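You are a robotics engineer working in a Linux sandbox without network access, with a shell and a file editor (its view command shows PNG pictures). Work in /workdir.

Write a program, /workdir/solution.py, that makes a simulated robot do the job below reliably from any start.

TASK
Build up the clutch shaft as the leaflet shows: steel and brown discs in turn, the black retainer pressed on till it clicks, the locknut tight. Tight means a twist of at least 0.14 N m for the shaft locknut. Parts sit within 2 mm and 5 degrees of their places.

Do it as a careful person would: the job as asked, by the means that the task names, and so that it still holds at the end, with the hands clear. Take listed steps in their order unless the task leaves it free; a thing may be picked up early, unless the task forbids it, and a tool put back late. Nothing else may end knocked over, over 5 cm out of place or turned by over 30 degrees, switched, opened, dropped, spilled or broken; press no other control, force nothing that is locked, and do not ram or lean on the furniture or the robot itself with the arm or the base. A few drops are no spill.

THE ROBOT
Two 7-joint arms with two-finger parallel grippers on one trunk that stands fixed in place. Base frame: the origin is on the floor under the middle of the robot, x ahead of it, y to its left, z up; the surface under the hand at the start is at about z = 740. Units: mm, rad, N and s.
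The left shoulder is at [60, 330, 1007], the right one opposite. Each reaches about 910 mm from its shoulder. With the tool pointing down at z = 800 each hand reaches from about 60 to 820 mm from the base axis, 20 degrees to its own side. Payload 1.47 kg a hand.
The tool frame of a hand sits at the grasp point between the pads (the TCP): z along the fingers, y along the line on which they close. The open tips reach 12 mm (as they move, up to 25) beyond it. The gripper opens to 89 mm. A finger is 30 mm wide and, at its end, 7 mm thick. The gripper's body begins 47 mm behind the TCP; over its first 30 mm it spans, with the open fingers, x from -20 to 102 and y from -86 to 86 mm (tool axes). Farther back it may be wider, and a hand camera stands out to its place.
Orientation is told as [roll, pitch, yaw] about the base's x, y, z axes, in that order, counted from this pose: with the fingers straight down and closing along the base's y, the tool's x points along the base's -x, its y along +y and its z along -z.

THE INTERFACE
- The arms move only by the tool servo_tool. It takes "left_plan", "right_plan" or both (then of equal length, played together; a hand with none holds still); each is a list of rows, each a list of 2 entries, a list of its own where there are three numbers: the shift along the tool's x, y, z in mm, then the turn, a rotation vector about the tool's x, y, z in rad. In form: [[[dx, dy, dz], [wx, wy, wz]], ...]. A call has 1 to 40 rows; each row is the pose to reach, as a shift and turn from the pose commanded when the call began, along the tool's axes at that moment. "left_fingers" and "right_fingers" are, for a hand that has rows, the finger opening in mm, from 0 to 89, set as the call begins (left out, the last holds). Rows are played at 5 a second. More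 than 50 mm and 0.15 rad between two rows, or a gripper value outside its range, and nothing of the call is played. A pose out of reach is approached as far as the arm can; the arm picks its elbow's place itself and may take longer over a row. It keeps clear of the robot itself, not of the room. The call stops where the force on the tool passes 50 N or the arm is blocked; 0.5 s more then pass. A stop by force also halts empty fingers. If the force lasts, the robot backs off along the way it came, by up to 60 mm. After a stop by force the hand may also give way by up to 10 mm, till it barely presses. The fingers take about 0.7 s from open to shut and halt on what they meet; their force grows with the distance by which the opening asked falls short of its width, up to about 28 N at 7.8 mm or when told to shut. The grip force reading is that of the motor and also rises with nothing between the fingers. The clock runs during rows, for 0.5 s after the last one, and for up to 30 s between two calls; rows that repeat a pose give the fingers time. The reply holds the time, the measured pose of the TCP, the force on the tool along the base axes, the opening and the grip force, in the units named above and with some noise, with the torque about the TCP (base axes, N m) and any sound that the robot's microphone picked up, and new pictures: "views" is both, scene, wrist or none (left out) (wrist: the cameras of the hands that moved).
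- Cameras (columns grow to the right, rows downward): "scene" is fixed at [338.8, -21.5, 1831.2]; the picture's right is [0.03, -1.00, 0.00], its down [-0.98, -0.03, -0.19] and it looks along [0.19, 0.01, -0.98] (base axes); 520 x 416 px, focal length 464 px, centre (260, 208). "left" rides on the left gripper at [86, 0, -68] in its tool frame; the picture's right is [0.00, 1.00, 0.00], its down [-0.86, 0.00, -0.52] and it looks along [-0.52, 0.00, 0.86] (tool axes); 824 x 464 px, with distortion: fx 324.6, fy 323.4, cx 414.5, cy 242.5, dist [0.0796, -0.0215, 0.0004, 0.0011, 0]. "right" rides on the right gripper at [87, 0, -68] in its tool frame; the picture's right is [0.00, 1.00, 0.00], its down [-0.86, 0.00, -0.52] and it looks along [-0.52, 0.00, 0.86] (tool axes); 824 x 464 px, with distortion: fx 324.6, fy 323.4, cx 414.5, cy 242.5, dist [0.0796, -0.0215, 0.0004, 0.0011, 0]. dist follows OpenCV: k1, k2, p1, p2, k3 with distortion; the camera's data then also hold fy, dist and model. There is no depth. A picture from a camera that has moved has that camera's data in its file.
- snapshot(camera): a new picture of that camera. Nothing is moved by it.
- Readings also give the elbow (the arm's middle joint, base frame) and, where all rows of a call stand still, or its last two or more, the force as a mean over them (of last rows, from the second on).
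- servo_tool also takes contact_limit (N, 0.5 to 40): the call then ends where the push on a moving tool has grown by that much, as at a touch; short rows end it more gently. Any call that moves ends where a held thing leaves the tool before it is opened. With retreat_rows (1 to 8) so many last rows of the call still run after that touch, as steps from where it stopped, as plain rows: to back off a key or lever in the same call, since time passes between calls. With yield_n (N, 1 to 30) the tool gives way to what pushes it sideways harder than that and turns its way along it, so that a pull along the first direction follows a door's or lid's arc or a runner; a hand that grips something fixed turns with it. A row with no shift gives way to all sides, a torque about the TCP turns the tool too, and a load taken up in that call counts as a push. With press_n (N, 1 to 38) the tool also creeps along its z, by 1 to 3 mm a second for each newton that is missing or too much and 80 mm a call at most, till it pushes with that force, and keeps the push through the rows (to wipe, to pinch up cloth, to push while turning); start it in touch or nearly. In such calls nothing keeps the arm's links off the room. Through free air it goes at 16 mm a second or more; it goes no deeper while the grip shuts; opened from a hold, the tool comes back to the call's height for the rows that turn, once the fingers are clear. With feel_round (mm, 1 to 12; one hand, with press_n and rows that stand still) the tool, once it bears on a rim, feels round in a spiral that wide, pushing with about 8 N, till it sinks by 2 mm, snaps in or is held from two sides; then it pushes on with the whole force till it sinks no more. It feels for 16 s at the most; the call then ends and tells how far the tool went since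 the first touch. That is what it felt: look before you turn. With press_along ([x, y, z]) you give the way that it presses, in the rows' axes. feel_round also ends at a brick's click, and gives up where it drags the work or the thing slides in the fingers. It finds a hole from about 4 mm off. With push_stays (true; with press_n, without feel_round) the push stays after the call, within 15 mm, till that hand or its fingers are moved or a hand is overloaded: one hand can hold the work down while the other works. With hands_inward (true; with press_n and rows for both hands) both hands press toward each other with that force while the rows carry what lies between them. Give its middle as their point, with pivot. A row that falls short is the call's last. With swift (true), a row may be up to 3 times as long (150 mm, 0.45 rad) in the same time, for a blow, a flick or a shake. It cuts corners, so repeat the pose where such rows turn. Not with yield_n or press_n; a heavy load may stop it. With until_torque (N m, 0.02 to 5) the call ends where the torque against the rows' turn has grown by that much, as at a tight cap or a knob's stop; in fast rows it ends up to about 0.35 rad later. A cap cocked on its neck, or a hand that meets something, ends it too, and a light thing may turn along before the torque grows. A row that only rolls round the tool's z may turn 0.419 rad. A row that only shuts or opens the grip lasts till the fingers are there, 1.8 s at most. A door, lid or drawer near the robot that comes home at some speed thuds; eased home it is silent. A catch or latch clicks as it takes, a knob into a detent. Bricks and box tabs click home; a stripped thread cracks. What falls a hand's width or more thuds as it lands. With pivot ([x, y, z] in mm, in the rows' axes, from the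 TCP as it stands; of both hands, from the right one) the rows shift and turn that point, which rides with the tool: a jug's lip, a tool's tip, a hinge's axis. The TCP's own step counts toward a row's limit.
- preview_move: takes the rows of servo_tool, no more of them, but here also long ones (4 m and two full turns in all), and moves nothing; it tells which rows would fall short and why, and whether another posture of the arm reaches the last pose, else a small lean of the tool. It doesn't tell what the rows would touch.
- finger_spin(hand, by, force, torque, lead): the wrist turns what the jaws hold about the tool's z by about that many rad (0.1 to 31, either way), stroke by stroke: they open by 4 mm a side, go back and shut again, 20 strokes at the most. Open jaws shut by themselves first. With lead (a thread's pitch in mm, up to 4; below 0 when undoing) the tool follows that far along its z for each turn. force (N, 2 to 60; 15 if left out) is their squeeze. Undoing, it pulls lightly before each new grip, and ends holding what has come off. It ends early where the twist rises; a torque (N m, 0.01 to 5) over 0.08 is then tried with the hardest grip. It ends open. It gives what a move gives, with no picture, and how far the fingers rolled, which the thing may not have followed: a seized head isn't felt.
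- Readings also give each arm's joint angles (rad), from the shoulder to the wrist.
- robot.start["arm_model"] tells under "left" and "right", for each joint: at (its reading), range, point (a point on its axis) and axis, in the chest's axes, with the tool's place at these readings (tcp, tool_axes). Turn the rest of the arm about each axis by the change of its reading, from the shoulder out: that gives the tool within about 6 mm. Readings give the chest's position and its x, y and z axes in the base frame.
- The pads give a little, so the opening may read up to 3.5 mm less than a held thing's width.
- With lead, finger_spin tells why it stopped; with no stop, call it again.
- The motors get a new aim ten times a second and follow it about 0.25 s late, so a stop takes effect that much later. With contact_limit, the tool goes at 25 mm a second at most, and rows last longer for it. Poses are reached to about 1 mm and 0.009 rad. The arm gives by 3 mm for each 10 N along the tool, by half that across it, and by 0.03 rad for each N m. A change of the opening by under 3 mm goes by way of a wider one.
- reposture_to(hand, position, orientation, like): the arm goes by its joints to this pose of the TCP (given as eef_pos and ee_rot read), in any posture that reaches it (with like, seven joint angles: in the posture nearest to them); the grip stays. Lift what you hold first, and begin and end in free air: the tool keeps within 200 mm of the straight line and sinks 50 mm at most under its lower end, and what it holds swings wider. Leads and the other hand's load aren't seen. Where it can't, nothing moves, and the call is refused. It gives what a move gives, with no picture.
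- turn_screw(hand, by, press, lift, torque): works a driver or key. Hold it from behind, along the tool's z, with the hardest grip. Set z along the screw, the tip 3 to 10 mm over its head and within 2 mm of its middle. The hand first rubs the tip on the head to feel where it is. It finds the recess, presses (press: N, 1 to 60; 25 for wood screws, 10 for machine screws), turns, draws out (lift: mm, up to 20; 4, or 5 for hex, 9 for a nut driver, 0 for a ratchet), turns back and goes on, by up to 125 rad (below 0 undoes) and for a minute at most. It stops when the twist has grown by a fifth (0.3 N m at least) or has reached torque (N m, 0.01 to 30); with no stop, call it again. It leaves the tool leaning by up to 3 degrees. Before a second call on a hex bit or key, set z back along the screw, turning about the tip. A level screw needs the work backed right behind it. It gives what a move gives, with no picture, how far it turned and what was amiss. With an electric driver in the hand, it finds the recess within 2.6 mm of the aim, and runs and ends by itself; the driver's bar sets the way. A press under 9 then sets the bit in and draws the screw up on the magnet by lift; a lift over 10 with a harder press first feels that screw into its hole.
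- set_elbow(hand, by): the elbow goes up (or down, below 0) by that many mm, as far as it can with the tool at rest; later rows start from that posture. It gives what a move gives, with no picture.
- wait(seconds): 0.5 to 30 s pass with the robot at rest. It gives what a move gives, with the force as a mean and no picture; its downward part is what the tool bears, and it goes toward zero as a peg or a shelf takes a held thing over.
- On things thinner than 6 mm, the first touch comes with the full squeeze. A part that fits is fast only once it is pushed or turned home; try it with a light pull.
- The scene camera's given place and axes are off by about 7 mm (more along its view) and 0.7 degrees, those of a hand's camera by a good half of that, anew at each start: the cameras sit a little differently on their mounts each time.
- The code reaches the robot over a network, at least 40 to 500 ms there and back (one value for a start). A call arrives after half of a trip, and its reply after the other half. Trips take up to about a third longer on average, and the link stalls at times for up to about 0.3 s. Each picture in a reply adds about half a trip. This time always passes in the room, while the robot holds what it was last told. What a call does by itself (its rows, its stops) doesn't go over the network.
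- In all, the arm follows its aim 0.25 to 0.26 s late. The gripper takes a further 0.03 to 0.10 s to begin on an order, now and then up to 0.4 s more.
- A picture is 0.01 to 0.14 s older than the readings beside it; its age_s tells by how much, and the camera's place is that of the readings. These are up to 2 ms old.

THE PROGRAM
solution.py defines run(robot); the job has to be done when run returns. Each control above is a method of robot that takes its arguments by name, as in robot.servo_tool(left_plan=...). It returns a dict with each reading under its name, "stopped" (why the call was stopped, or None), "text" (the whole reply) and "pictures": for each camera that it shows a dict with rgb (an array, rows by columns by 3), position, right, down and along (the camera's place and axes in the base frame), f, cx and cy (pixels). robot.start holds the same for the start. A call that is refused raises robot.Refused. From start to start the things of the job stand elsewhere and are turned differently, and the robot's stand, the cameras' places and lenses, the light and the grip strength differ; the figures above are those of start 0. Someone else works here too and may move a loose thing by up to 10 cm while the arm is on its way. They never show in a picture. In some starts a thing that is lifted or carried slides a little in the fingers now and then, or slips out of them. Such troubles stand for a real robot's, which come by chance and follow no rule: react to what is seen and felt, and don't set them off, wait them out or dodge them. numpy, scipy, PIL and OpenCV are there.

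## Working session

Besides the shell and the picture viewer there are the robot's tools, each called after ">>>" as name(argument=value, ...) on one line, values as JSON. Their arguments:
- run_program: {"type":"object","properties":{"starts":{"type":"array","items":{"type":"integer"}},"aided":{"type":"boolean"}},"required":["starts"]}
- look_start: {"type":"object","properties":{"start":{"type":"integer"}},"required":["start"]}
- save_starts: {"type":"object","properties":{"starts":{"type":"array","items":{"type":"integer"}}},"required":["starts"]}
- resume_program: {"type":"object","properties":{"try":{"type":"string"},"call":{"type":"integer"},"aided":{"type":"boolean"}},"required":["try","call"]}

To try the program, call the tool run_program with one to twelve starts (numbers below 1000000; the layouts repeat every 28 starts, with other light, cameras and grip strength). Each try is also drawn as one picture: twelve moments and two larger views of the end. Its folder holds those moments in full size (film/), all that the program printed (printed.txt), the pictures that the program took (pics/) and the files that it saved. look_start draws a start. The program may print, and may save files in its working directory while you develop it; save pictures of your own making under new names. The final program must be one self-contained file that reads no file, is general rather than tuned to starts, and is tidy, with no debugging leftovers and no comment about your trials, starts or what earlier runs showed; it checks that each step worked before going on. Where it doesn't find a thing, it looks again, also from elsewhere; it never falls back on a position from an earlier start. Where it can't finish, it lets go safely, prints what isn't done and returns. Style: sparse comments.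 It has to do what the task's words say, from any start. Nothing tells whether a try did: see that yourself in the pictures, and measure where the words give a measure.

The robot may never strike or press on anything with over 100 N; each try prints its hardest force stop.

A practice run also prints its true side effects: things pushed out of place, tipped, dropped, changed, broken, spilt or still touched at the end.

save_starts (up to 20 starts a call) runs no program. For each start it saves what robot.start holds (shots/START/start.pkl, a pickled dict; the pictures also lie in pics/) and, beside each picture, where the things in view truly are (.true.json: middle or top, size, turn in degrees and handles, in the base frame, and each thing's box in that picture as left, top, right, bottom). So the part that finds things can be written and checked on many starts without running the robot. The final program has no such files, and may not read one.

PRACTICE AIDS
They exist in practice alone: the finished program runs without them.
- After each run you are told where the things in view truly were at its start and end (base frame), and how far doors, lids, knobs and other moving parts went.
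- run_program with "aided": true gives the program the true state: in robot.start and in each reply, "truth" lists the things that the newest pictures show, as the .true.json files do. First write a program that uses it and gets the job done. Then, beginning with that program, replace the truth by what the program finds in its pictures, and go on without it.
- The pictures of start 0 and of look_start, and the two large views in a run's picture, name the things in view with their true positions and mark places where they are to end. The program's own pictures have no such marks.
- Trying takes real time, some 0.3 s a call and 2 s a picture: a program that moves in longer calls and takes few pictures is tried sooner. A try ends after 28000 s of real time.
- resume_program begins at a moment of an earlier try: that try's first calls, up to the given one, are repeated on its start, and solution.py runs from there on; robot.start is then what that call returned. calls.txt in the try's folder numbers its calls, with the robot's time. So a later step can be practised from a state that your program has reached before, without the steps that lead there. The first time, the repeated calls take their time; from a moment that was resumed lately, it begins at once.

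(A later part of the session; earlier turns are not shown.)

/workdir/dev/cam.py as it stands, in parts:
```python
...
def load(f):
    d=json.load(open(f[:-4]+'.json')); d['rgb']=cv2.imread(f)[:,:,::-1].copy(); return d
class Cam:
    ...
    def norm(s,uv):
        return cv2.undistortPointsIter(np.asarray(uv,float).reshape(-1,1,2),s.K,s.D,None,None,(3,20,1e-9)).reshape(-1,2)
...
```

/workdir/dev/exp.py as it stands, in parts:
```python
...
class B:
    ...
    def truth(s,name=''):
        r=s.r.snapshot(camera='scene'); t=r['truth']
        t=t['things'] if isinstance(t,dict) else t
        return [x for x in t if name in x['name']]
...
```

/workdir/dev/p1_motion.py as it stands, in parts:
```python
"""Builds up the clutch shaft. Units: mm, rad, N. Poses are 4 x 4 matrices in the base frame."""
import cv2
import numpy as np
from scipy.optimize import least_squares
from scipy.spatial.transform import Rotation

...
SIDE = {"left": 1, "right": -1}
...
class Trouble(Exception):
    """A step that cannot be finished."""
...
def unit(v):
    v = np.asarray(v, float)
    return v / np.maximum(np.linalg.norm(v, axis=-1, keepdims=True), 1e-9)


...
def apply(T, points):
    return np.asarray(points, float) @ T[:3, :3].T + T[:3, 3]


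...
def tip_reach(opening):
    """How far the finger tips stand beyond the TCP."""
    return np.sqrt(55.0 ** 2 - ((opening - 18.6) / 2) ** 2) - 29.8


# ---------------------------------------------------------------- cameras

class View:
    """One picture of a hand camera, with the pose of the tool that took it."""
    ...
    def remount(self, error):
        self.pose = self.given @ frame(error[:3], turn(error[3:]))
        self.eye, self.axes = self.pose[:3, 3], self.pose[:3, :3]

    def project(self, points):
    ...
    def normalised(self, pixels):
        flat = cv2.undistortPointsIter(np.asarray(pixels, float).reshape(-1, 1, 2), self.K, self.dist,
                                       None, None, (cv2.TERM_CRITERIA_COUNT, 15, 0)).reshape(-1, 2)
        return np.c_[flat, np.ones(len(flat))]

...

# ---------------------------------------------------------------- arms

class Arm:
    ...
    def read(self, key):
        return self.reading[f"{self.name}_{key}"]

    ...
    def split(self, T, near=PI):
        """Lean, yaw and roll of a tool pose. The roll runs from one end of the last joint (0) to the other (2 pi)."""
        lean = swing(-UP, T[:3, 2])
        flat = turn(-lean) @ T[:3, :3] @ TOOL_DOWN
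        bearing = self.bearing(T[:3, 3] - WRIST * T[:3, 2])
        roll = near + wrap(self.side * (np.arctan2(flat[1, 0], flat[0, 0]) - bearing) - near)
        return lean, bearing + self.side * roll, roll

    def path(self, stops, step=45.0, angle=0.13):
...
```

>>> run_program(starts=[0,1,3,5,12,15,20,22,26,27], aided=true)

```text
start 0: the program ran to its end; ended at 158 s after 102 calls; force stops 0; side effects: none; picture: runs/012_start0/film.png
truly, at the start (base frame, mm): clutch piston middle [452.0, 98.0, 757.0], turned 17.0 degrees; green return spring middle [664.0, 372.0, 747.0], turned 15.0 degrees; splined hub middle [666.0, -56.0, 766.0], turned 124.0 degrees; lugged steel disc middle [710.0, 85.0, 762.0], turned -90.0 degrees; brown sintered disc middle [710.0, -125.0, 762.0], turned -90.0 degrees; lugged steel disc middle [640.0, 185.0, 762.0], turned -90.0 degrees; brown sintered disc middle [640.0, -225.0, 762.0], turned -90.0 degrees; lugged steel disc middle [710.0, 285.0, 762.0], turned -90.0 degrees; brown sintered disc middle [710.0, -325.0, 762.0], turned -90.0 degrees; thick backing disc middle [733.0, 185.0, 765.0], turned -90.0 degrees; brass thrust washer middle [530.0, -145.0, 762.0], turned -90.0 degrees; clutch pinion middle [496.0, -221.0, 760.0], turned 60.0 degrees; blue sealed bearing middle [480.0, -299.0, 757.0], turned -130.0 degrees; black spring retainer middle [381.0, 247.0, 744.0], turned -129.0 degrees; shaft locknut middle [649.0, 2.0, 759.0], turned -162.0 degrees; clutch basket middle [555.0, -20.0, 811.0], turned -90.0 degrees
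truly, at the end (base frame, mm): clutch piston middle [452.0, 98.0, 757.0], turned 17.0 degrees; green return spring middle [664.0, 372.0, 747.0], turned 15.0 degrees; splined hub middle [666.0, -56.0, 766.0], turned 124.0 degrees; lugged steel disc middle [710.0, 85.0, 762.0], turned -90.0 degrees; brown sintered disc middle [710.0, -125.0, 762.0], turned -90.0 degrees; lugged steel disc middle [640.0, 185.0, 762.0], turned -90.0 degrees; brown sintered disc middle [640.0, -225.0, 762.0], turned -90.0 degrees; lugged steel disc middle [710.0, 285.0, 762.0], turned -90.0 degrees; brown sintered disc middle [710.0, -325.0, 762.0], turned -90.0 degrees; thick backing disc middle [733.0, 185.0, 765.0], turned -90.0 degrees; brass thrust washer middle [530.0, -145.0, 762.0], turned -90.0 degrees; clutch pinion middle [496.0, -221.0, 760.0], turned 60.0 degrees; blue sealed bearing middle [480.0, -299.0, 757.0], turned -130.0 degrees; black spring retainer middle [381.0, 247.0, 744.0], turned -129.0 degrees; shaft locknut middle [649.0, 2.0, 759.0], turned -162.0 degrees; orange cloth middle [561.0, -548.0, 758.0], its own corners [[546.0, -565.0, 741.0], [500.0, -489.0, 741.0], [581.0, -458.0, 741.0], [600.0, -623.0, 741.0]], 26% lying open

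start 1: the program ran to its end; ended at 150 s after 103 calls; force stops 0; side effects: none; picture: runs/012_start1/film.png
truly, at the start (base frame, mm): clutch piston middle [528.0, 231.0, 763.0], turned -99.0 degrees; green return spring middle [658.0, -100.0, 759.0], turned 71.0 degrees; splined hub middle [455.0, 21.0, 760.0], turned 150.0 degrees; lugged steel disc middle [710.0, -15.0, 762.0], turned -90.0 degrees; brown sintered disc middle [710.0, -225.0, 762.0], turned -90.0 degrees; lugged steel disc middle [640.0, 85.0, 762.0], turned -90.0 degrees; brown sintered disc middle [640.0, -325.0, 762.0], turned -90.0 degrees; lugged steel disc middle [710.0, 185.0, 762.0], turned -90.0 degrees; brown sintered disc middle [710.0, -425.0, 762.0], turned -90.0 degrees; thick backing disc middle [733.0, 85.0, 765.0], turned -90.0 degrees; brass thrust washer middle [530.0, -245.0, 762.0], turned -90.0 degrees; clutch pinion middle [796.0, -460.0, 754.0], turned -45.0 degrees; blue sealed bearing middle [423.0, -230.0, 745.0], turned -55.0 degrees; black spring retainer middle [402.0, 141.0, 744.0], turned 96.0 degrees; shaft locknut middle [643.0, -161.0, 759.0], turned -108.0 degrees; orange cloth middle [561.0, -648.0, 758.0], its own corners [[546.0, -665.0, 741.0], [500.0, -589.0, 741.0], [581.0, -558.0, 741.0], [600.0, -723.0, 741.0]], 26% lying open
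truly, at the end (base frame, mm): clutch piston middle [528.0, 231.0, 763.0], turned -99.0 degrees; green return spring middle [658.0, -100.0, 759.0], turned 71.0 degrees; splined hub middle [455.0, 21.0, 760.0], turned 150.0 degrees; lugged steel disc middle [710.0, -15.0, 762.0], turned -90.0 degrees; brown sintered disc middle [710.0, -225.0, 762.0], turned -90.0 degrees; lugged steel disc middle [640.0, 85.0, 762.0], turned -90.0 degrees; brown sintered disc middle [640.0, -325.0, 762.0], turned -90.0 degrees; lugged steel disc middle [710.0, 185.0, 762.0], turned -90.0 degrees; brown sintered disc middle [710.0, -425.0, 762.0], turned -90.0 degrees; thick backing disc middle [733.0, 85.0, 765.0], turned -90.0 degrees; brass thrust washer middle [530.0, -245.0, 762.0], turned -90.0 degrees; clutch pinion middle [796.0, -460.0, 754.0], turned -45.0 degrees; blue sealed bearing middle [423.0, -230.0, 745.0], turned -55.0 degrees; black spring retainer middle [402.0, 141.0, 744.0], turned 96.0 degrees; shaft locknut middle [643.0, -161.0, 759.0], turned -108.0 degrees; grey laundry tote middle [480.0, 590.0, 782.0], turned -180.0 degrees

start 3: the program ran to its end; ended at 153 s after 102 calls; force stops 0; side effects: none; picture: runs/012_start3/film.png
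truly, at the start (base frame, mm): clutch piston middle [618.0, 189.0, 763.0], turned 1.0 degrees; green return spring middle [650.0, 461.0, 754.0], turned -108.0 degrees; splined hub middle [818.0, 345.0, 754.0], turned 128.0 degrees; lugged steel disc middle [710.0, 185.0, 762.0], turned -90.0 degrees; brown sintered disc middle [710.0, -25.0, 762.0], turned -90.0 degrees; lugged steel disc middle [640.0, 285.0, 762.0], turned -90.0 degrees; brown sintered disc middle [640.0, -125.0, 762.0], turned -90.0 degrees; lugged steel disc middle [710.0, 385.0, 762.0], turned -90.0 degrees; brown sintered disc middle [710.0, -225.0, 762.0], turned -90.0 degrees; thick backing disc middle [733.0, 285.0, 765.0], turned -90.0 degrees; brass thrust washer middle [530.0, -45.0, 762.0], turned -90.0 degrees; clutch pinion middle [530.0, -259.0, 760.0], turned 67.0 degrees; blue sealed bearing middle [408.0, -185.0, 745.0], turned -14.0 degrees; black spring retainer middle [436.0, 169.0, 744.0], turned 149.0 degrees; shaft locknut middle [439.0, -128.0, 747.0], turned 150.0 degrees; clutch basket middle [555.0, 80.0, 811.0], turned -90.0 degrees
truly, at the end (base frame, mm): clutch piston middle [618.0, 189.0, 763.0], turned 1.0 degrees; green return spring middle [650.0, 461.0, 754.0], turned -108.0 degrees; splined hub middle [818.0, 345.0, 754.0], turned 128.0 degrees; lugged steel disc middle [710.0, 185.0, 762.0], turned -90.0 degrees; brown sintered disc middle [710.0, -25.0, 762.0], turned -90.0 degrees; lugged steel disc middle [640.0, 285.0, 762.0], turned -90.0 degrees; brown sintered disc middle [640.0, -125.0, 762.0], turned -90.0 degrees; lugged steel disc middle [710.0, 385.0, 762.0], turned -90.0 degrees; brown sintered disc middle [710.0, -225.0, 762.0], turned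 -90.0 degrees; thick backing disc middle [733.0, 285.0, 765.0], turned -90.0 degrees; brass thrust washer middle [530.0, -45.0, 762.0], turned -90.0 degrees; clutch pinion middle [530.0, -259.0, 760.0], turned 67.0 degrees; blue sealed bearing middle [408.0, -185.0, 745.0], turned -14.0 degrees; black spring retainer middle [436.0, 169.0, 744.0], turned 149.0 degrees; shaft locknut middle [439.0, -128.0, 747.0], turned 150.0 degrees; orange cloth middle [561.0, -448.0, 758.0], its own corners [[546.0, -465.0, 741.0], [500.0, -389.0, 741.0], [581.0, -358.0, 741.0], [600.0, -523.0, 741.0]], 26% lying open
SHORT right (450, 100, 1020)

start 5: the program ran to its end; ended at 167 s after 103 calls; force stops 0; side effects: none; picture: runs/012_start5/film.png
truly, at the start (base frame, mm): clutch piston middle [534.0, 341.0, 763.0], turned 87.0 degrees; green return spring middle [656.0, 100.0, 759.0], turned 122.0 degrees; splined hub middle [808.0, 337.0, 754.0], turned -125.0 degrees; lugged steel disc middle [710.0, 185.0, 762.0], turned -90.0 degrees; brown sintered disc middle [710.0, -25.0, 762.0], turned -90.0 degrees; lugged steel disc middle [640.0, 285.0, 762.0], turned -90.0 degrees; brown sintered disc middle [640.0, -125.0, 762.0], turned -90.0 degrees; lugged steel disc middle [710.0, 385.0, 762.0], turned -90.0 degrees; brown sintered disc middle [710.0, -225.0, 762.0], turned -90.0 degrees; thick backing disc middle [733.0, 285.0, 765.0], turned -90.0 degrees; brass thrust washer middle [530.0, -45.0, 762.0], turned -90.0 degrees; clutch pinion middle [460.0, -215.0, 756.0], turned 99.0 degrees; blue sealed bearing middle [748.0, 74.0, 757.0], turned 82.0 degrees; black spring retainer middle [431.0, 302.0, 744.0], turned 59.0 degrees; shaft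 locknut middle [645.0, -15.0, 759.0], turned -18.0 degrees; teal t-shirt middle [373.0, 802.0, 794.0], its own corners (two of the hem, then the upper outer ends) [[433.0, 809.0, 746.0], [422.0, 835.0, 745.0], [454.0, 803.0, 758.0], [411.0, 898.0, 783.0]], the middle of its top edge [353.0, 852.0, 848.0], 10% lying open
truly, at the end (base frame, mm): clutch piston middle [534.0, 341.0, 763.0], turned 87.0 degrees; green return spring middle [656.0, 100.0, 759.0], turned 122.0 degrees; splined hub middle [808.0, 337.0, 754.0], turned -125.0 degrees; lugged steel disc middle [710.0, 185.0, 762.0], turned -90.0 degrees; brown sintered disc middle [710.0, -25.0, 762.0], turned -90.0 degrees; lugged steel disc middle [640.0, 285.0, 762.0], turned -90.0 degrees; brown sintered disc middle [640.0, -125.0, 762.0], turned -90.0 degrees; lugged steel disc middle [710.0, 385.0, 762.0], turned -90.0 degrees; brown sintered disc middle [710.0, -225.0, 762.0], turned -90.0 degrees; thick backing disc middle [733.0, 285.0, 765.0], turned -90.0 degrees; brass thrust washer middle [530.0, -45.0, 762.0], turned -90.0 degrees; clutch pinion middle [460.0, -215.0, 756.0], turned 99.0 degrees; blue sealed bearing middle [748.0, 74.0, 757.0], turned 82.0 degrees; black spring retainer middle [431.0, 302.0, 744.0], turned 59.0 degrees; shaft locknut middle [645.0, -15.0, 759.0], turned -18.0 degrees; orange cloth middle [561.0, -448.0, 758.0], its own corners [[545.0, -466.0, 741.0], [500.0, -389.0, 741.0], [580.0, -358.0, 741.0], [600.0, -523.0, 741.0]], 26% lying open

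start 12: the program ran to its end; ended at 141 s after 102 calls; force stops 0; side effects: none; picture: runs/012_start12/film.png
truly, at the start (base frame, mm): clutch piston middle [436.0, 191.0, 751.0], turned -128.0 degrees; green return spring middle [806.0, 169.0, 747.0], turned -2.0 degrees; splined hub middle [600.0, 2.0, 766.0], turned 8.0 degrees; lugged steel disc middle [710.0, -15.0, 762.0], turned -90.0 degrees; brown sintered disc middle [710.0, -225.0, 762.0], turned -90.0 degrees; lugged steel disc middle [640.0, 85.0, 762.0], turned -90.0 degrees; brown sintered disc middle [640.0, -325.0, 762.0], turned -90.0 degrees; lugged steel disc middle [710.0, 185.0, 762.0], turned -90.0 degrees; brown sintered disc middle [710.0, -425.0, 762.0], turned -90.0 degrees; thick backing disc middle [733.0, 85.0, 765.0], turned -90.0 degrees; brass thrust washer middle [530.0, -245.0, 762.0], turned -90.0 degrees; clutch pinion middle [463.0, -354.0, 756.0], turned -137.0 degrees; blue sealed bearing middle [814.0, -440.0, 745.0], turned 149.0 degrees; black spring retainer middle [547.0, 211.0, 756.0], turned 166.0 degrees; shaft locknut middle [514.0, -469.0, 759.0], turned -37.0 degrees; clutch basket middle [555.0, -120.0, 811.0], turned -90.0 degrees
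truly, at the end (base frame, mm): clutch piston middle [436.0, 191.0, 751.0], turned -128.0 degrees; green return spring middle [806.0, 169.0, 747.0], turned -2.0 degrees; splined hub middle [600.0, 2.0, 766.0], turned 8.0 degrees; lugged steel disc middle [710.0, -15.0, 762.0], turned -90.0 degrees; brown sintered disc middle [710.0, -225.0, 762.0], turned -90.0 degrees; lugged steel disc middle [640.0, 85.0, 762.0], turned -90.0 degrees; brown sintered disc middle [640.0, -325.0, 762.0], turned -90.0 degrees; lugged steel disc middle [710.0, 185.0, 762.0], turned -90.0 degrees; brown sintered disc middle [710.0, -425.0, 762.0], turned -90.0 degrees; thick backing disc middle [733.0, 85.0, 765.0], turned -90.0 degrees; brass thrust washer middle [530.0, -245.0, 762.0], turned -90.0 degrees; clutch pinion middle [463.0, -354.0, 756.0], turned -137.0 degrees; blue sealed bearing middle [814.0, -440.0, 745.0], turned 149.0 degrees; black spring retainer middle [547.0, 211.0, 756.0], turned 166.0 degrees; shaft locknut middle [514.0, -469.0, 759.0], turned -37.0 degrees; teal t-shirt middle [372.0, 603.0, 794.0], its own corners (two of the hem, then the upper outer ends) [[432.0, 609.0, 746.0], [421.0, 635.0, 745.0], [453.0, 603.0, 758.0], [411.0, 698.0, 783.0]], the middle of its top edge [353.0, 652.0, 848.0], 10% lying open

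start 15: the program ran to its end; ended at 154 s after 103 calls; force stops 0; side effects: none; picture: runs/012_start15/film.png
truly, at the start (base frame, mm): clutch piston middle [439.0, 192.0, 751.0], turned 108.0 degrees; green return spring middle [558.0, 220.0, 759.0], turned -143.0 degrees; splined hub middle [789.0, -358.0, 762.0], turned -116.0 degrees; lugged steel disc middle [710.0, 85.0, 762.0], turned -90.0 degrees; brown sintered disc middle [710.0, -125.0, 762.0], turned -90.0 degrees; lugged steel disc middle [640.0, 185.0, 762.0], turned -90.0 degrees; brown sintered disc middle [640.0, -225.0, 762.0], turned -90.0 degrees; lugged steel disc middle [710.0, 285.0, 762.0], turned -90.0 degrees; brown sintered disc middle [710.0, -325.0, 762.0], turned -90.0 degrees; thick backing disc middle [733.0, 185.0, 765.0], turned -90.0 degrees; brass thrust washer middle [530.0, -145.0, 762.0], turned -90.0 degrees; clutch pinion middle [447.0, -256.0, 748.0], turned -113.0 degrees; blue sealed bearing middle [623.0, -155.0, 757.0], turned 132.0 degrees; black spring retainer middle [894.0, 235.0, 744.0], turned -75.0 degrees; shaft locknut middle [479.0, -344.0, 759.0], turned -180.0 degrees; orange cloth middle [561.0, -548.0, 758.0], its own corners [[546.0, -565.0, 741.0], [500.0, -489.0, 741.0], [581.0, -458.0, 741.0], [600.0, -623.0, 741.0]], 26% lying open
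truly, at the end (base frame, mm): clutch piston middle [439.0, 192.0, 751.0], turned 108.0 degrees; green return spring middle [558.0, 220.0, 759.0], turned -143.0 degrees; splined hub middle [789.0, -358.0, 762.0], turned -116.0 degrees; lugged steel disc middle [710.0, 85.0, 762.0], turned -90.0 degrees; brown sintered disc middle [710.0, -125.0, 762.0], turned -90.0 degrees; lugged steel disc middle [640.0, 185.0, 762.0], turned -90.0 degrees; brown sintered disc middle [640.0, -225.0, 762.0], turned -90.0 degrees; lugged steel disc middle [710.0, 285.0, 762.0], turned -90.0 degrees; brown sintered disc middle [710.0, -325.0, 762.0], turned -90.0 degrees; thick backing disc middle [733.0, 185.0, 765.0], turned -90.0 degrees; brass thrust washer middle [530.0, -145.0, 762.0], turned -90.0 degrees; clutch pinion middle [447.0, -256.0, 748.0], turned -113.0 degrees; blue sealed bearing middle [623.0, -155.0, 757.0], turned 132.0 degrees; black spring retainer middle [894.0, 235.0, 744.0], turned -75.0 degrees; shaft locknut middle [479.0, -344.0, 759.0], turned -180.0 degrees; teal t-shirt middle [372.0, 703.0, 794.0], its own corners (two of the hem, then the upper outer ends) [[432.0, 709.0, 746.0], [421.0, 735.0, 745.0], [453.0, 703.0, 758.0], [411.0, 798.0, 783.0]], the middle of its top edge [353.0, 752.0, 848.0], 10% lying open

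start 20: the program ran to its end; ended at 166 s after 102 calls; force stops 0; side effects: none; picture: runs/012_start20/film.png
truly, at the start (base frame, mm): clutch piston middle [455.0, -147.0, 758.0], turned 93.0 degrees; green return spring middle [742.0, 259.0, 754.0], turned -160.0 degrees; splined hub middle [506.0, -4.0, 766.0], turned 24.0 degrees; lugged steel disc middle [710.0, -15.0, 762.0], turned -90.0 degrees; brown sintered disc middle [710.0, -225.0, 762.0], turned -90.0 degrees; lugged steel disc middle [640.0, 85.0, 762.0], turned -90.0 degrees; brown sintered disc middle [640.0, -325.0, 762.0], turned -90.0 degrees; lugged steel disc middle [710.0, 185.0, 762.0], turned -90.0 degrees; brown sintered disc middle [710.0, -425.0, 762.0], turned -90.0 degrees; thick backing disc middle [733.0, 85.0, 765.0], turned -90.0 degrees; brass thrust washer middle [530.0, -245.0, 762.0], turned -90.0 degrees; clutch pinion middle [733.0, -325.0, 760.0], turned -90.0 degrees; blue sealed bearing middle [780.0, -404.0, 755.0], turned 60.0 degrees; black spring retainer middle [629.0, 255.0, 753.0], turned -79.0 degrees; shaft locknut middle [552.0, -346.0, 759.0], turned 5.0 degrees; clutch basket middle [555.0, -120.0, 811.0], turned -90.0 degrees
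truly, at the end (base frame, mm): splined hub middle [506.0, -4.0, 766.0], turned 24.0 degrees; lugged steel disc middle [710.0, -15.0, 762.0], turned -90.0 degrees; brown sintered disc middle [710.0, -225.0, 762.0], turned -90.0 degrees; lugged steel disc middle [640.0, 85.0, 762.0], turned -90.0 degrees; brown sintered disc middle [640.0, -325.0, 762.0], turned -90.0 degrees; brown sintered disc middle [710.0, -425.0, 762.0], turned -90.0 degrees; thick backing disc middle [733.0, 85.0, 765.0], turned -90.0 degrees; brass thrust washer middle [530.0, -245.0, 762.0], turned -90.0 degrees; clutch pinion middle [733.0, -325.0, 760.0], turned -90.0 degrees; blue sealed bearing middle [780.0, -404.0, 755.0], turned 60.0 degrees; shaft locknut middle [552.0, -346.0, 759.0], turned 5.0 degrees; grey laundry tote middle [480.0, 590.0, 782.0], turned -180.0 degrees; red t-shirt middle [590.0, 581.0, 796.0], its own corners (two of the hem, then the upper outer ends) [[651.0, 518.0, 745.0], [644.0, 566.0, 746.0], [593.0, 700.0, 745.0], [685.0, 581.0, 745.0]], the middle of its top edge [584.0, 649.0, 817.0], 12% lying open; orange cloth middle [561.0, -648.0, 758.0], its own corners [[546.0, -665.0, 741.0], [500.0, -589.0, 741.0], [581.0, -558.0, 741.0], [600.0, -723.0, 741.0]], 26% lying open

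start 22: the program ran to its end; ended at 152 s after 99 calls; force stops 0; side effects: none; picture: runs/012_start22/film.png
truly, at the start (base frame, mm): clutch piston middle [736.0, -29.0, 763.0], turned -4.0 degrees; green return spring middle [459.0, 330.0, 747.0], turned -42.0 degrees; splined hub middle [645.0, -131.0, 766.0], turned 103.0 degrees; lugged steel disc middle [710.0, 85.0, 762.0], turned -90.0 degrees; brown sintered disc middle [710.0, -125.0, 762.0], turned -90.0 degrees; lugged steel disc middle [640.0, 185.0, 762.0], turned -90.0 degrees; brown sintered disc middle [640.0, -225.0, 762.0], turned -90.0 degrees; lugged steel disc middle [710.0, 285.0, 762.0], turned -90.0 degrees; brown sintered disc middle [710.0, -325.0, 762.0], turned -90.0 degrees; thick backing disc middle [733.0, 185.0, 765.0], turned -90.0 degrees; brass thrust washer middle [530.0, -145.0, 762.0], turned -90.0 degrees; clutch pinion middle [461.0, -294.0, 756.0], turned 160.0 degrees; blue sealed bearing middle [850.0, -328.0, 745.0], turned 25.0 degrees; black spring retainer middle [440.0, 66.0, 744.0], turned -64.0 degrees; shaft locknut middle [479.0, -166.0, 759.0], turned -135.0 degrees; clutch basket middle [555.0, -20.0, 811.0], turned -90.0 degrees
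truly, at the end (base frame, mm): clutch piston middle [736.0, -29.0, 763.0], turned -4.0 degrees; green return spring middle [459.0, 330.0, 747.0], turned -42.0 degrees; splined hub middle [645.0, -131.0, 766.0], turned 103.0 degrees; lugged steel disc middle [710.0, 85.0, 762.0], turned -90.0 degrees; brown sintered disc middle [710.0, -125.0, 762.0], turned -90.0 degrees; lugged steel disc middle [640.0, 185.0, 762.0], turned -90.0 degrees; brown sintered disc middle [640.0, -225.0, 762.0], turned -90.0 degrees; lugged steel disc middle [710.0, 285.0, 762.0], turned -90.0 degrees; brown sintered disc middle [710.0, -325.0, 762.0], turned -90.0 degrees; thick backing disc middle [733.0, 185.0, 765.0], turned -90.0 degrees; brass thrust washer middle [530.0, -145.0, 762.0], turned -90.0 degrees; clutch pinion middle [461.0, -294.0, 756.0], turned 160.0 degrees; blue sealed bearing middle [850.0, -328.0, 745.0], turned 25.0 degrees; black spring retainer middle [440.0, 66.0, 744.0], turned -64.0 degrees; shaft locknut middle [479.0, -166.0, 759.0], turned -135.0 degrees; orange cloth middle [561.0, -548.0, 758.0], its own corners [[546.0, -565.0, 741.0], [500.0, -489.0, 741.0], [581.0, -458.0, 741.0], [600.0, -623.0, 741.0]], 26% lying open

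start 26: the program ran to its end; ended at 148 s after 99 calls; force stops 0; side effects: none; picture: runs/012_start26/film.png
truly, at the start (base frame, mm): clutch piston middle [444.0, -7.0, 751.0], turned 7.0 degrees; green return spring middle [558.0, 415.0, 747.0], turned -116.0 degrees; splined hub middle [615.0, -67.0, 766.0], turned -102.0 degrees; lugged steel disc middle [710.0, 135.0, 762.0], turned -90.0 degrees; brown sintered disc middle [710.0, -75.0, 762.0], turned -90.0 degrees; lugged steel disc middle [640.0, 235.0, 762.0], turned -90.0 degrees; brown sintered disc middle [640.0, -175.0, 762.0], turned -90.0 degrees; lugged steel disc middle [710.0, 335.0, 762.0], turned -90.0 degrees; brown sintered disc middle [710.0, -275.0, 762.0], turned -90.0 degrees; thick backing disc middle [733.0, 235.0, 765.0], turned -90.0 degrees; brass thrust washer middle [530.0, -95.0, 762.0], turned -90.0 degrees; clutch pinion middle [787.0, -282.0, 756.0], turned -140.0 degrees; blue sealed bearing middle [585.0, -276.0, 757.0], turned -40.0 degrees; black spring retainer middle [860.0, 326.0, 744.0], turned 97.0 degrees; shaft locknut middle [534.0, -377.0, 747.0], turned -33.0 degrees; clutch basket middle [555.0, 30.0, 811.0], turned -90.0 degrees
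truly, at the end (base frame, mm): clutch piston middle [444.0, -7.0, 751.0], turned 7.0 degrees; green return spring middle [558.0, 415.0, 747.0], turned -116.0 degrees; splined hub middle [615.0, -67.0, 766.0], turned -102.0 degrees; lugged steel disc middle [710.0, 135.0, 762.0], turned -90.0 degrees; brown sintered disc middle [710.0, -75.0, 762.0], turned -90.0 degrees; lugged steel disc middle [640.0, 235.0, 762.0], turned -90.0 degrees; brown sintered disc middle [640.0, -175.0, 762.0], turned -90.0 degrees; lugged steel disc middle [710.0, 335.0, 762.0], turned -90.0 degrees; brown sintered disc middle [710.0, -275.0, 762.0], turned -90.0 degrees; thick backing disc middle [733.0, 235.0, 765.0], turned -90.0 degrees; brass thrust washer middle [530.0, -95.0, 762.0], turned -90.0 degrees; clutch pinion middle [787.0, -282.0, 756.0], turned -140.0 degrees; blue sealed bearing middle [585.0, -276.0, 757.0], turned -40.0 degrees; black spring retainer middle [860.0, 326.0, 744.0], turned 97.0 degrees; shaft locknut middle [534.0, -377.0, 747.0], turned -33.0 degrees; orange cloth middle [561.0, -498.0, 758.0], its own corners [[546.0, -515.0, 741.0], [500.0, -439.0, 741.0], [581.0, -408.0, 741.0], [600.0, -573.0, 741.0]], 26% lying open

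start 27: the program ran to its end; ended at 150 s after 109 calls; force stops 0; side effects: none; picture: runs/012_start27/film.png
truly, at the start (base frame, mm): clutch piston middle [507.0, 172.0, 758.0], turned 116.0 degrees; green return spring middle [562.0, 317.0, 754.0], turned -170.0 degrees; splined hub middle [512.0, -199.0, 762.0], turned 64.0 degrees; lugged steel disc middle [760.0, 35.0, 762.0], turned -90.0 degrees; brown sintered disc middle [760.0, -175.0, 762.0], turned -90.0 degrees; lugged steel disc middle [690.0, 135.0, 762.0], turned -90.0 degrees; brown sintered disc middle [690.0, -275.0, 762.0], turned -90.0 degrees; lugged steel disc middle [760.0, 235.0, 762.0], turned -90.0 degrees; brown sintered disc middle [760.0, -375.0, 762.0], turned -90.0 degrees; thick backing disc middle [783.0, 135.0, 765.0], turned -90.0 degrees; brass thrust washer middle [580.0, -195.0, 762.0], turned -90.0 degrees; clutch pinion middle [674.0, -378.0, 760.0], turned -40.0 degrees; blue sealed bearing middle [606.0, -311.0, 757.0], turned 0.0 degrees; black spring retainer middle [609.0, 131.0, 756.0], turned -73.0 degrees; shaft locknut middle [542.0, -413.0, 759.0], turned -30.0 degrees; clutch basket middle [605.0, -70.0, 811.0], turned -90.0 degrees
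truly, at the end (base frame, mm): clutch piston middle [507.0, 172.0, 758.0], turned 116.0 degrees; green return spring middle [562.0, 317.0, 754.0], turned -170.0 degrees; splined hub middle [512.0, -199.0, 762.0], turned 64.0 degrees; lugged steel disc middle [760.0, 35.0, 762.0], turned -90.0 degrees; brown sintered disc middle [760.0, -175.0, 762.0], turned -90.0 degrees; lugged steel disc middle [690.0, 135.0, 762.0], turned -90.0 degrees; brown sintered disc middle [690.0, -275.0, 762.0], turned -90.0 degrees; lugged steel disc middle [760.0, 235.0, 762.0], turned -90.0 degrees; brown sintered disc middle [760.0, -375.0, 762.0], turned -90.0 degrees; thick backing disc middle [783.0, 135.0, 765.0], turned -90.0 degrees; brass thrust washer middle [580.0, -195.0, 762.0], turned -90.0 degrees; clutch pinion middle [674.0, -378.0, 760.0], turned -40.0 degrees; blue sealed bearing middle [606.0, -311.0, 757.0], turned 0.0 degrees; black spring retainer middle [609.0, 131.0, 756.0], turned -73.0 degrees; shaft locknut middle [542.0, -413.0, 759.0], turned -30.0 degrees; teal t-shirt middle [422.0, 653.0, 794.0], its own corners (two of the hem, then the upper outer ends) [[482.0, 659.0, 746.0], [471.0, 685.0, 745.0], [503.0, 653.0, 758.0], [461.0, 748.0, 783.0]], the middle of its top edge [403.0, 702.0, 848.0], 10% lying open
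```

```bash
cd /workdir
python - <<'EOF'
s=open('dev/p1_motion.py').read()
old=s[s.index("# ---------------------------------------------------------------- cameras"):s.index("# ---------------------------------------------------------------- arms")]
s=s.replace(old,'')
s=s.replace("import cv2\nimport numpy as np\nfrom scipy.optimize import least_squares\n","from functools import cached_property\nfrom itertools import combinations, product\n\nimport cv2\nimport numpy as np\nfrom scipy.optimize import least_squares, linear_sum_assignment\n")
open('dev/p1_motion.py','w').write(s)
open('dev/p2_camera.py','w').write('\n\n'+old.rstrip()+'''

    def sample(self, image, pixels):
        shape = pixels.shape[:-1]
        flat = pixels.reshape(-1, 2).astype(np.float32)
        grid = np.resize(flat, (-(-len(flat) // 1024), 1024, 2))
        values = cv2.remap(image, grid, None, cv2.INTER_LINEAR)
        return values.reshape(-1, *image.shape[2:])[:len(flat)].reshape(shape + image.shape[2:])

    @cached_property
    def clear(self):
        """1 where the fingers are not in the way."""
        mask = np.zeros(self.rgb.shape[:2], np.uint8)
        mask[5:-3, 3:-3] = 1
        half, tip = self.opening / 2, tip_reach(self.opening)
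        finger = [(half, tip), (half + 7, tip), (half, tip - 50), (half + 17, tip - 45)]
        link = [(half + 4, tip - 36), (half + 20, tip - 38), (half + 26, tip - 50), (half + 4, -60), (55, -60)]
        for side, (section, width) in product((-1, 1), ((finger, 15), (link, 13))):
            corners = [(x, side * y, z) for x in (-width, width) for y, z in section]
            hull = cv2.convexHull(np.round(self.project(apply(self.tool, corners))).astype(np.int32))
            cv2.fillConvexPoly(mask, hull, 0)
            cv2.polylines(mask, [hull], True, 0, 3)
        return mask


def match_views(views):
    """Features seen in two pictures, as (view, view, rays, rays)."""
    sift = cv2.SIFT_create(2500, contrastThreshold=0.015, enable_precise_upscale=True)
    features, pairs = [], []
    for view in views:
        grey = cv2.cvtColor(view.rgb, cv2.COLOR_RGB2GRAY)
        keys, codes = sift.detectAndCompute(grey, cv2.erode(view.clear, np.ones((15, 15))))
        if len(keys) > 10:
            features.append((view, view.normalised([key.pt for key in keys]), codes))
    for (a, rays_a, codes_a), (b, rays_b, codes_b) in combinations(features, 2):
        good = [m for m, n in cv2.BFMatcher().knnMatch(codes_a, codes_b, k=2) if m.distance < 0.72 * n.distance]
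        if len(good) > 4 and np.linalg.norm(a.eye - b.eye) > 15:
            pairs.append((a, b, rays_a[[m.queryIdx for m in good]], rays_b[[m.trainIdx for m in good]]))
    return pairs


def calibrate(views):
    """Finds how the camera really sits on its hand. Returns that, and the matched features as points in space."""
    def misfit(error, pairs):
        for view in views:
            view.remount(error)
        gaps = []
        for a, b, p, q in pairs:
            E = a.axes.T @ np.cross(np.eye(3), unit(b.eye - a.eye)) @ b.axes
            line_a, line_b = q @ E.T, p @ E
            gaps.append(a.K[0, 0] * (p * line_a).sum(1) / np.linalg.norm(np.c_[line_a[:, :2], line_b[:, :2]], axis=1))
        return gaps

    matches, error, scale = match_views(views), np.zeros(6), np.array([4, 4, 4, 0.006, 0.006, 0.006])
    for gate in (14, 5, 2, 1):
        kept = [(a, b, p[abs(gap) < gate], q[abs(gap) < gate])
                for (a, b, p, q), gap in zip(matches, misfit(error, matches))]
        if sum(len(pair[2]) for pair in kept) < 40:
            raise Trouble("a hand camera sees too little to be calibrated")
        error = least_squares(lambda x: np.concatenate(misfit(x, kept) + [0.3 * x / scale]), error,
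                              loss="cauchy", f_scale=gate / 4, x_scale=scale).x
    misfit(error, [])
    cloud = []
    for a, b, p, q in kept:
        p, q = unit(p @ a.axes.T), unit(q @ b.axes.T)
        normal = np.cross(p, q)
        reach = (np.cross(b.eye - a.eye, q) * normal).sum(1) / np.maximum((normal ** 2).sum(1), 1e-9)
        cloud.append((a.eye + p * reach[:, None])[(np.linalg.norm(normal, axis=1) > 0.15) & (reach > 50)])
    return error, np.concatenate(cloud)
''')
EOF
cat > dev/data.py <<'EOF'
import sys,glob,pickle,os,re,time
src=''.join(open(f).read() for f in sorted(glob.glob('/workdir/dev/p[0-9]_*.py')))
open('/tmp/lib.py','w').write(src)
exec(compile(src,'/tmp/lib.py','exec'))
np.set_printoptions(precision=2,suppress=True,linewidth=170)
KEYS=dict(piston='piston',spring='return spring',retainer='retainer',hub='hub',steel='steel disc',brown='brown',backing='backing',washer='washer',pinion='pinion',bearing='bearing',nut='locknut',basket='basket',board='board',leaflet='leaflet')
def kind_of(name):
    for k,v in KEYS.items():
        if v in name: return k
class Run:
    def __init__(s,d,recal=False):
        s.dir=d if '/' in d else f'/workdir/runs/{d}'
        s.S=pickle.load(open(s.dir+'/shots.pkl','rb')); s.views=[]
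        for i,x in enumerate(s.S):
            p=dict(x['pic']); p['rgb']=cv2.imdecode(p['rgb'],1)
            v=View(p,x['read'][x['cam']+'_grip_width'],np.zeros(6)); v.cam=x['cam']; v.tag=x['tag']; v.read=x['read']; v.i=i
            v.truth=[dict(t,kind=kind_of(t['name'])) for t in x['truth'] or [] if kind_of(t['name'])]
            s.views.append(v)
        c=s.dir+'/cal.pkl'
        if recal or not os.path.exists(c):
            pickle.dump({h:calibrate([v for v in s.views if v.cam==h and v.tag=='survey']) for h in SIDE},open(c,'wb'))
        s.cal=pickle.load(open(c,'rb'))
        for v in s.views: v.remount(s.cal[v.cam][0])
        s.survey=[v for v in s.views if v.tag=='survey']
        s.truth={}
        for v in s.survey:
            for t in v.truth:
                if 'size' in t: s.truth[t['name'],t['centre'][0]//20,t['centre'][1]//20]=t
        s.truth=list(s.truth.values())
    def t(s,kind): return [t for t in s.truth if t['kind']==kind][0]
    def looks(s,kind): return [v for v in s.views if kind_of(v.tag)==kind]
RUNS=sorted([os.path.basename(d) for d in glob.glob('/workdir/runs/012_*')],key=lambda d:int(d.split('start')[1]))
def montage(ims,n,out='/workdir/dev/m.png'):
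    ims=list(ims)
    while len(ims)%n: ims.append(ims[0]*0)
    m=np.vstack([np.hstack(ims[i:i+n]) for i in range(0,len(ims),n)])
    cv2.imwrite(out,m[:,:,::-1])
def crop(v,c,r=40,size=240,draw=None,gamma=1.0):
    uv=v.project(c); rad=r*v.K[0,0]/((np.array(c)-v.eye)@v.axes[:,2]); k=size/(2*rad)
    M=np.array([[k,0,size/2-k*uv[0]],[0,k,size/2-k*uv[1]]])
    im=cv2.warpAffine(v.rgb,M,(size,size),flags=cv2.INTER_CUBIC)
    if gamma!=1: im=(255*(im/255.)**gamma).astype(np.uint8)
    for pts,col in draw or []:
        for q in v.project(pts)@M[:,:2].T+M[:,2]: cv2.circle(im,(int(q[0]*16),int(q[1]*16)),10,col,-1,cv2.LINE_AA,4)
    return im
EOF
cat > dev/t_cal.py <<'EOF'
from data import *
for d in RUNS:
    t=time.time(); r=Run(d,True); B=r.t('basket')['centre']
    for h in SIDE:
        e,c=r.cal[h]; c=c-[B[0],B[1],0]
        brd=c[(abs(c[:,0]-70)<150)&(abs(c[:,1])<370)&(abs(c[:,2]-752)<5)]
        lf=c[(c[:,0]>235)&(c[:,0]<430)&(abs(c[:,1])<230)&(c[:,2]>745)]
        print(d,h,e[:3],np.degrees(e[3:]),len(c),'board',len(brd),np.median(brd[:,2]).round(2),'leaf',len(lf),np.percentile(lf,[1,99],axis=0).T.round().ravel(),round(time.time()-t))
EOF
cd dev; python t_cal.py
```

```text
012_start0 left [0.4  3.71 2.93] [-0.02 -0.15  0.03] 458 board 154 753.09 leaf 216 [249. 333. -86. 180. 751. 899.] 2
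012_start0 right [ 4.83  1.26 -5.99] [ 0.08 -0.08  0.26] 631 board 31 752.41 leaf 310 [ 245.  334. -221.  144.  751.  898.] 2
012_start1 left [-0.56  0.85 -4.6 ] [-0.16  0.06  0.3 ] 556 board 222 752.47 leaf 176 [247. 325.  19. 181. 754. 884.] 2
012_start1 right [ 0.66 -2.49 -5.21] [-0.16  0.22 -0.21] 495 board 46 752.4 leaf 316 [ 246.  332. -196.  181.  753.  898.] 2
012_start3 left [ 0.83  1.13 -4.43] [-0.23 -0.    0.11] 654 board 102 752.68 leaf 433 [ 248.  336. -198.  177.  753.  903.] 2
012_start3 right [-2.11 -0.5  -4.61] [-0.24  0.58 -0.15] 700 board 38 753.0 leaf 220 [ 250.  324. -224.   46.  751.  882.] 2
012_start5 left [-3.39 -0.42 -5.4 ] [-0.09  0.26 -0.1 ] 680 board 106 752.66 leaf 481 [ 237.  325. -181.  197.  752.  907.] 2
012_start5 right [ 1.22 -1.14  2.3 ] [-0.04 -0.08 -0.23] 690 board 32 752.98 leaf 208 [ 238.  329. -190.   50.  754.  914.] 2
012_start12 left [-1.85  3.4  -1.38] [-0.   -0.04 -0.2 ] 657 board 268 752.36 leaf 261 [247. 327.  26. 204. 754. 897.] 2
012_start12 right [1.36 3.55 6.88] [-0.14  0.12 -0.03] 409 board 28 751.86 leaf 284 [ 248.  331. -174.  200.  756.  896.] 2
012_start15 left [-2.71 -0.15 -3.44] [0.05 0.25 0.19] 450 board 153 753.03 leaf 218 [ 247.  330. -113.  182.  752.  897.] 2
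012_start15 right [-4.36  3.19 -0.09] [-0.22 -0.15  0.39] 490 board 36 753.17 leaf 209 [ 246.  333. -209.  139.  752.  901.] 2
012_start20 left [-3.59 -0.13  1.04] [ 0.16  0.06 -0.16] 597 board 286 753.01 leaf 198 [238. 322.  31. 198. 755. 902.] 2
012_start20 right [-4.48  1.84 -2.53] [0.45 0.82 0.27] 557 board 41 752.05 leaf 386 [ 237.  322. -185.  191.  753.  902.] 2
012_start22 left [1.83 1.86 5.53] [0.4  0.21 0.45] 446 board 161 752.85 leaf 206 [247. 328. -99. 181. 755. 893.] 2
012_start22 right [ 0.58  2.24 -5.79] [-0.27  0.15  0.12] 662 board 28 753.01 leaf 358 [ 246.  334. -219.  139.  752.  903.] 2
012_start26 left [ 2.94 -0.83  3.95] [-0.04 -0.02  0.12] 556 board 140 752.22 leaf 326 [ 237.  322. -162.  195.  753.  901.] 2
012_start26 right [ 2.53  1.23 -4.73] [ 0.43  0.09 -0.02] 605 board 40 751.8 leaf 244 [ 237.  320. -205.   64.  747.  900.] 2
012_start27 left [ 1.3   6.35 -5.11] [ 0.07  0.14 -0.13] 492 board 181 754.06 leaf 195 [241. 316. -39. 184. 754. 880.] 2
012_start27 right [-3.49  2.56  5.23] [ 0.14 -0.21 -0.16] 519 board 54 754.01 leaf 280 [ 238.  320. -218.  144.  750.  886.] 2
```

```bash
cd /workdir/dev; cat > t_crop.py <<'EOF'
from data import *
R=[Run(d) for d in RUNS]
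ims=[]
for k,rad in (('piston',38),('spring',24),('retainer',22),('hub',30),('pinion',34),('bearing',23),('nut',21)):
    for r in R[:2]+R[3:]:
        v=r.looks(k)[-1]
        ims.append(crop(v,r.t(k)['centre'],rad,220))
montage(ims,9)
EOF
python t_crop.py
```

```text
(no output)
```

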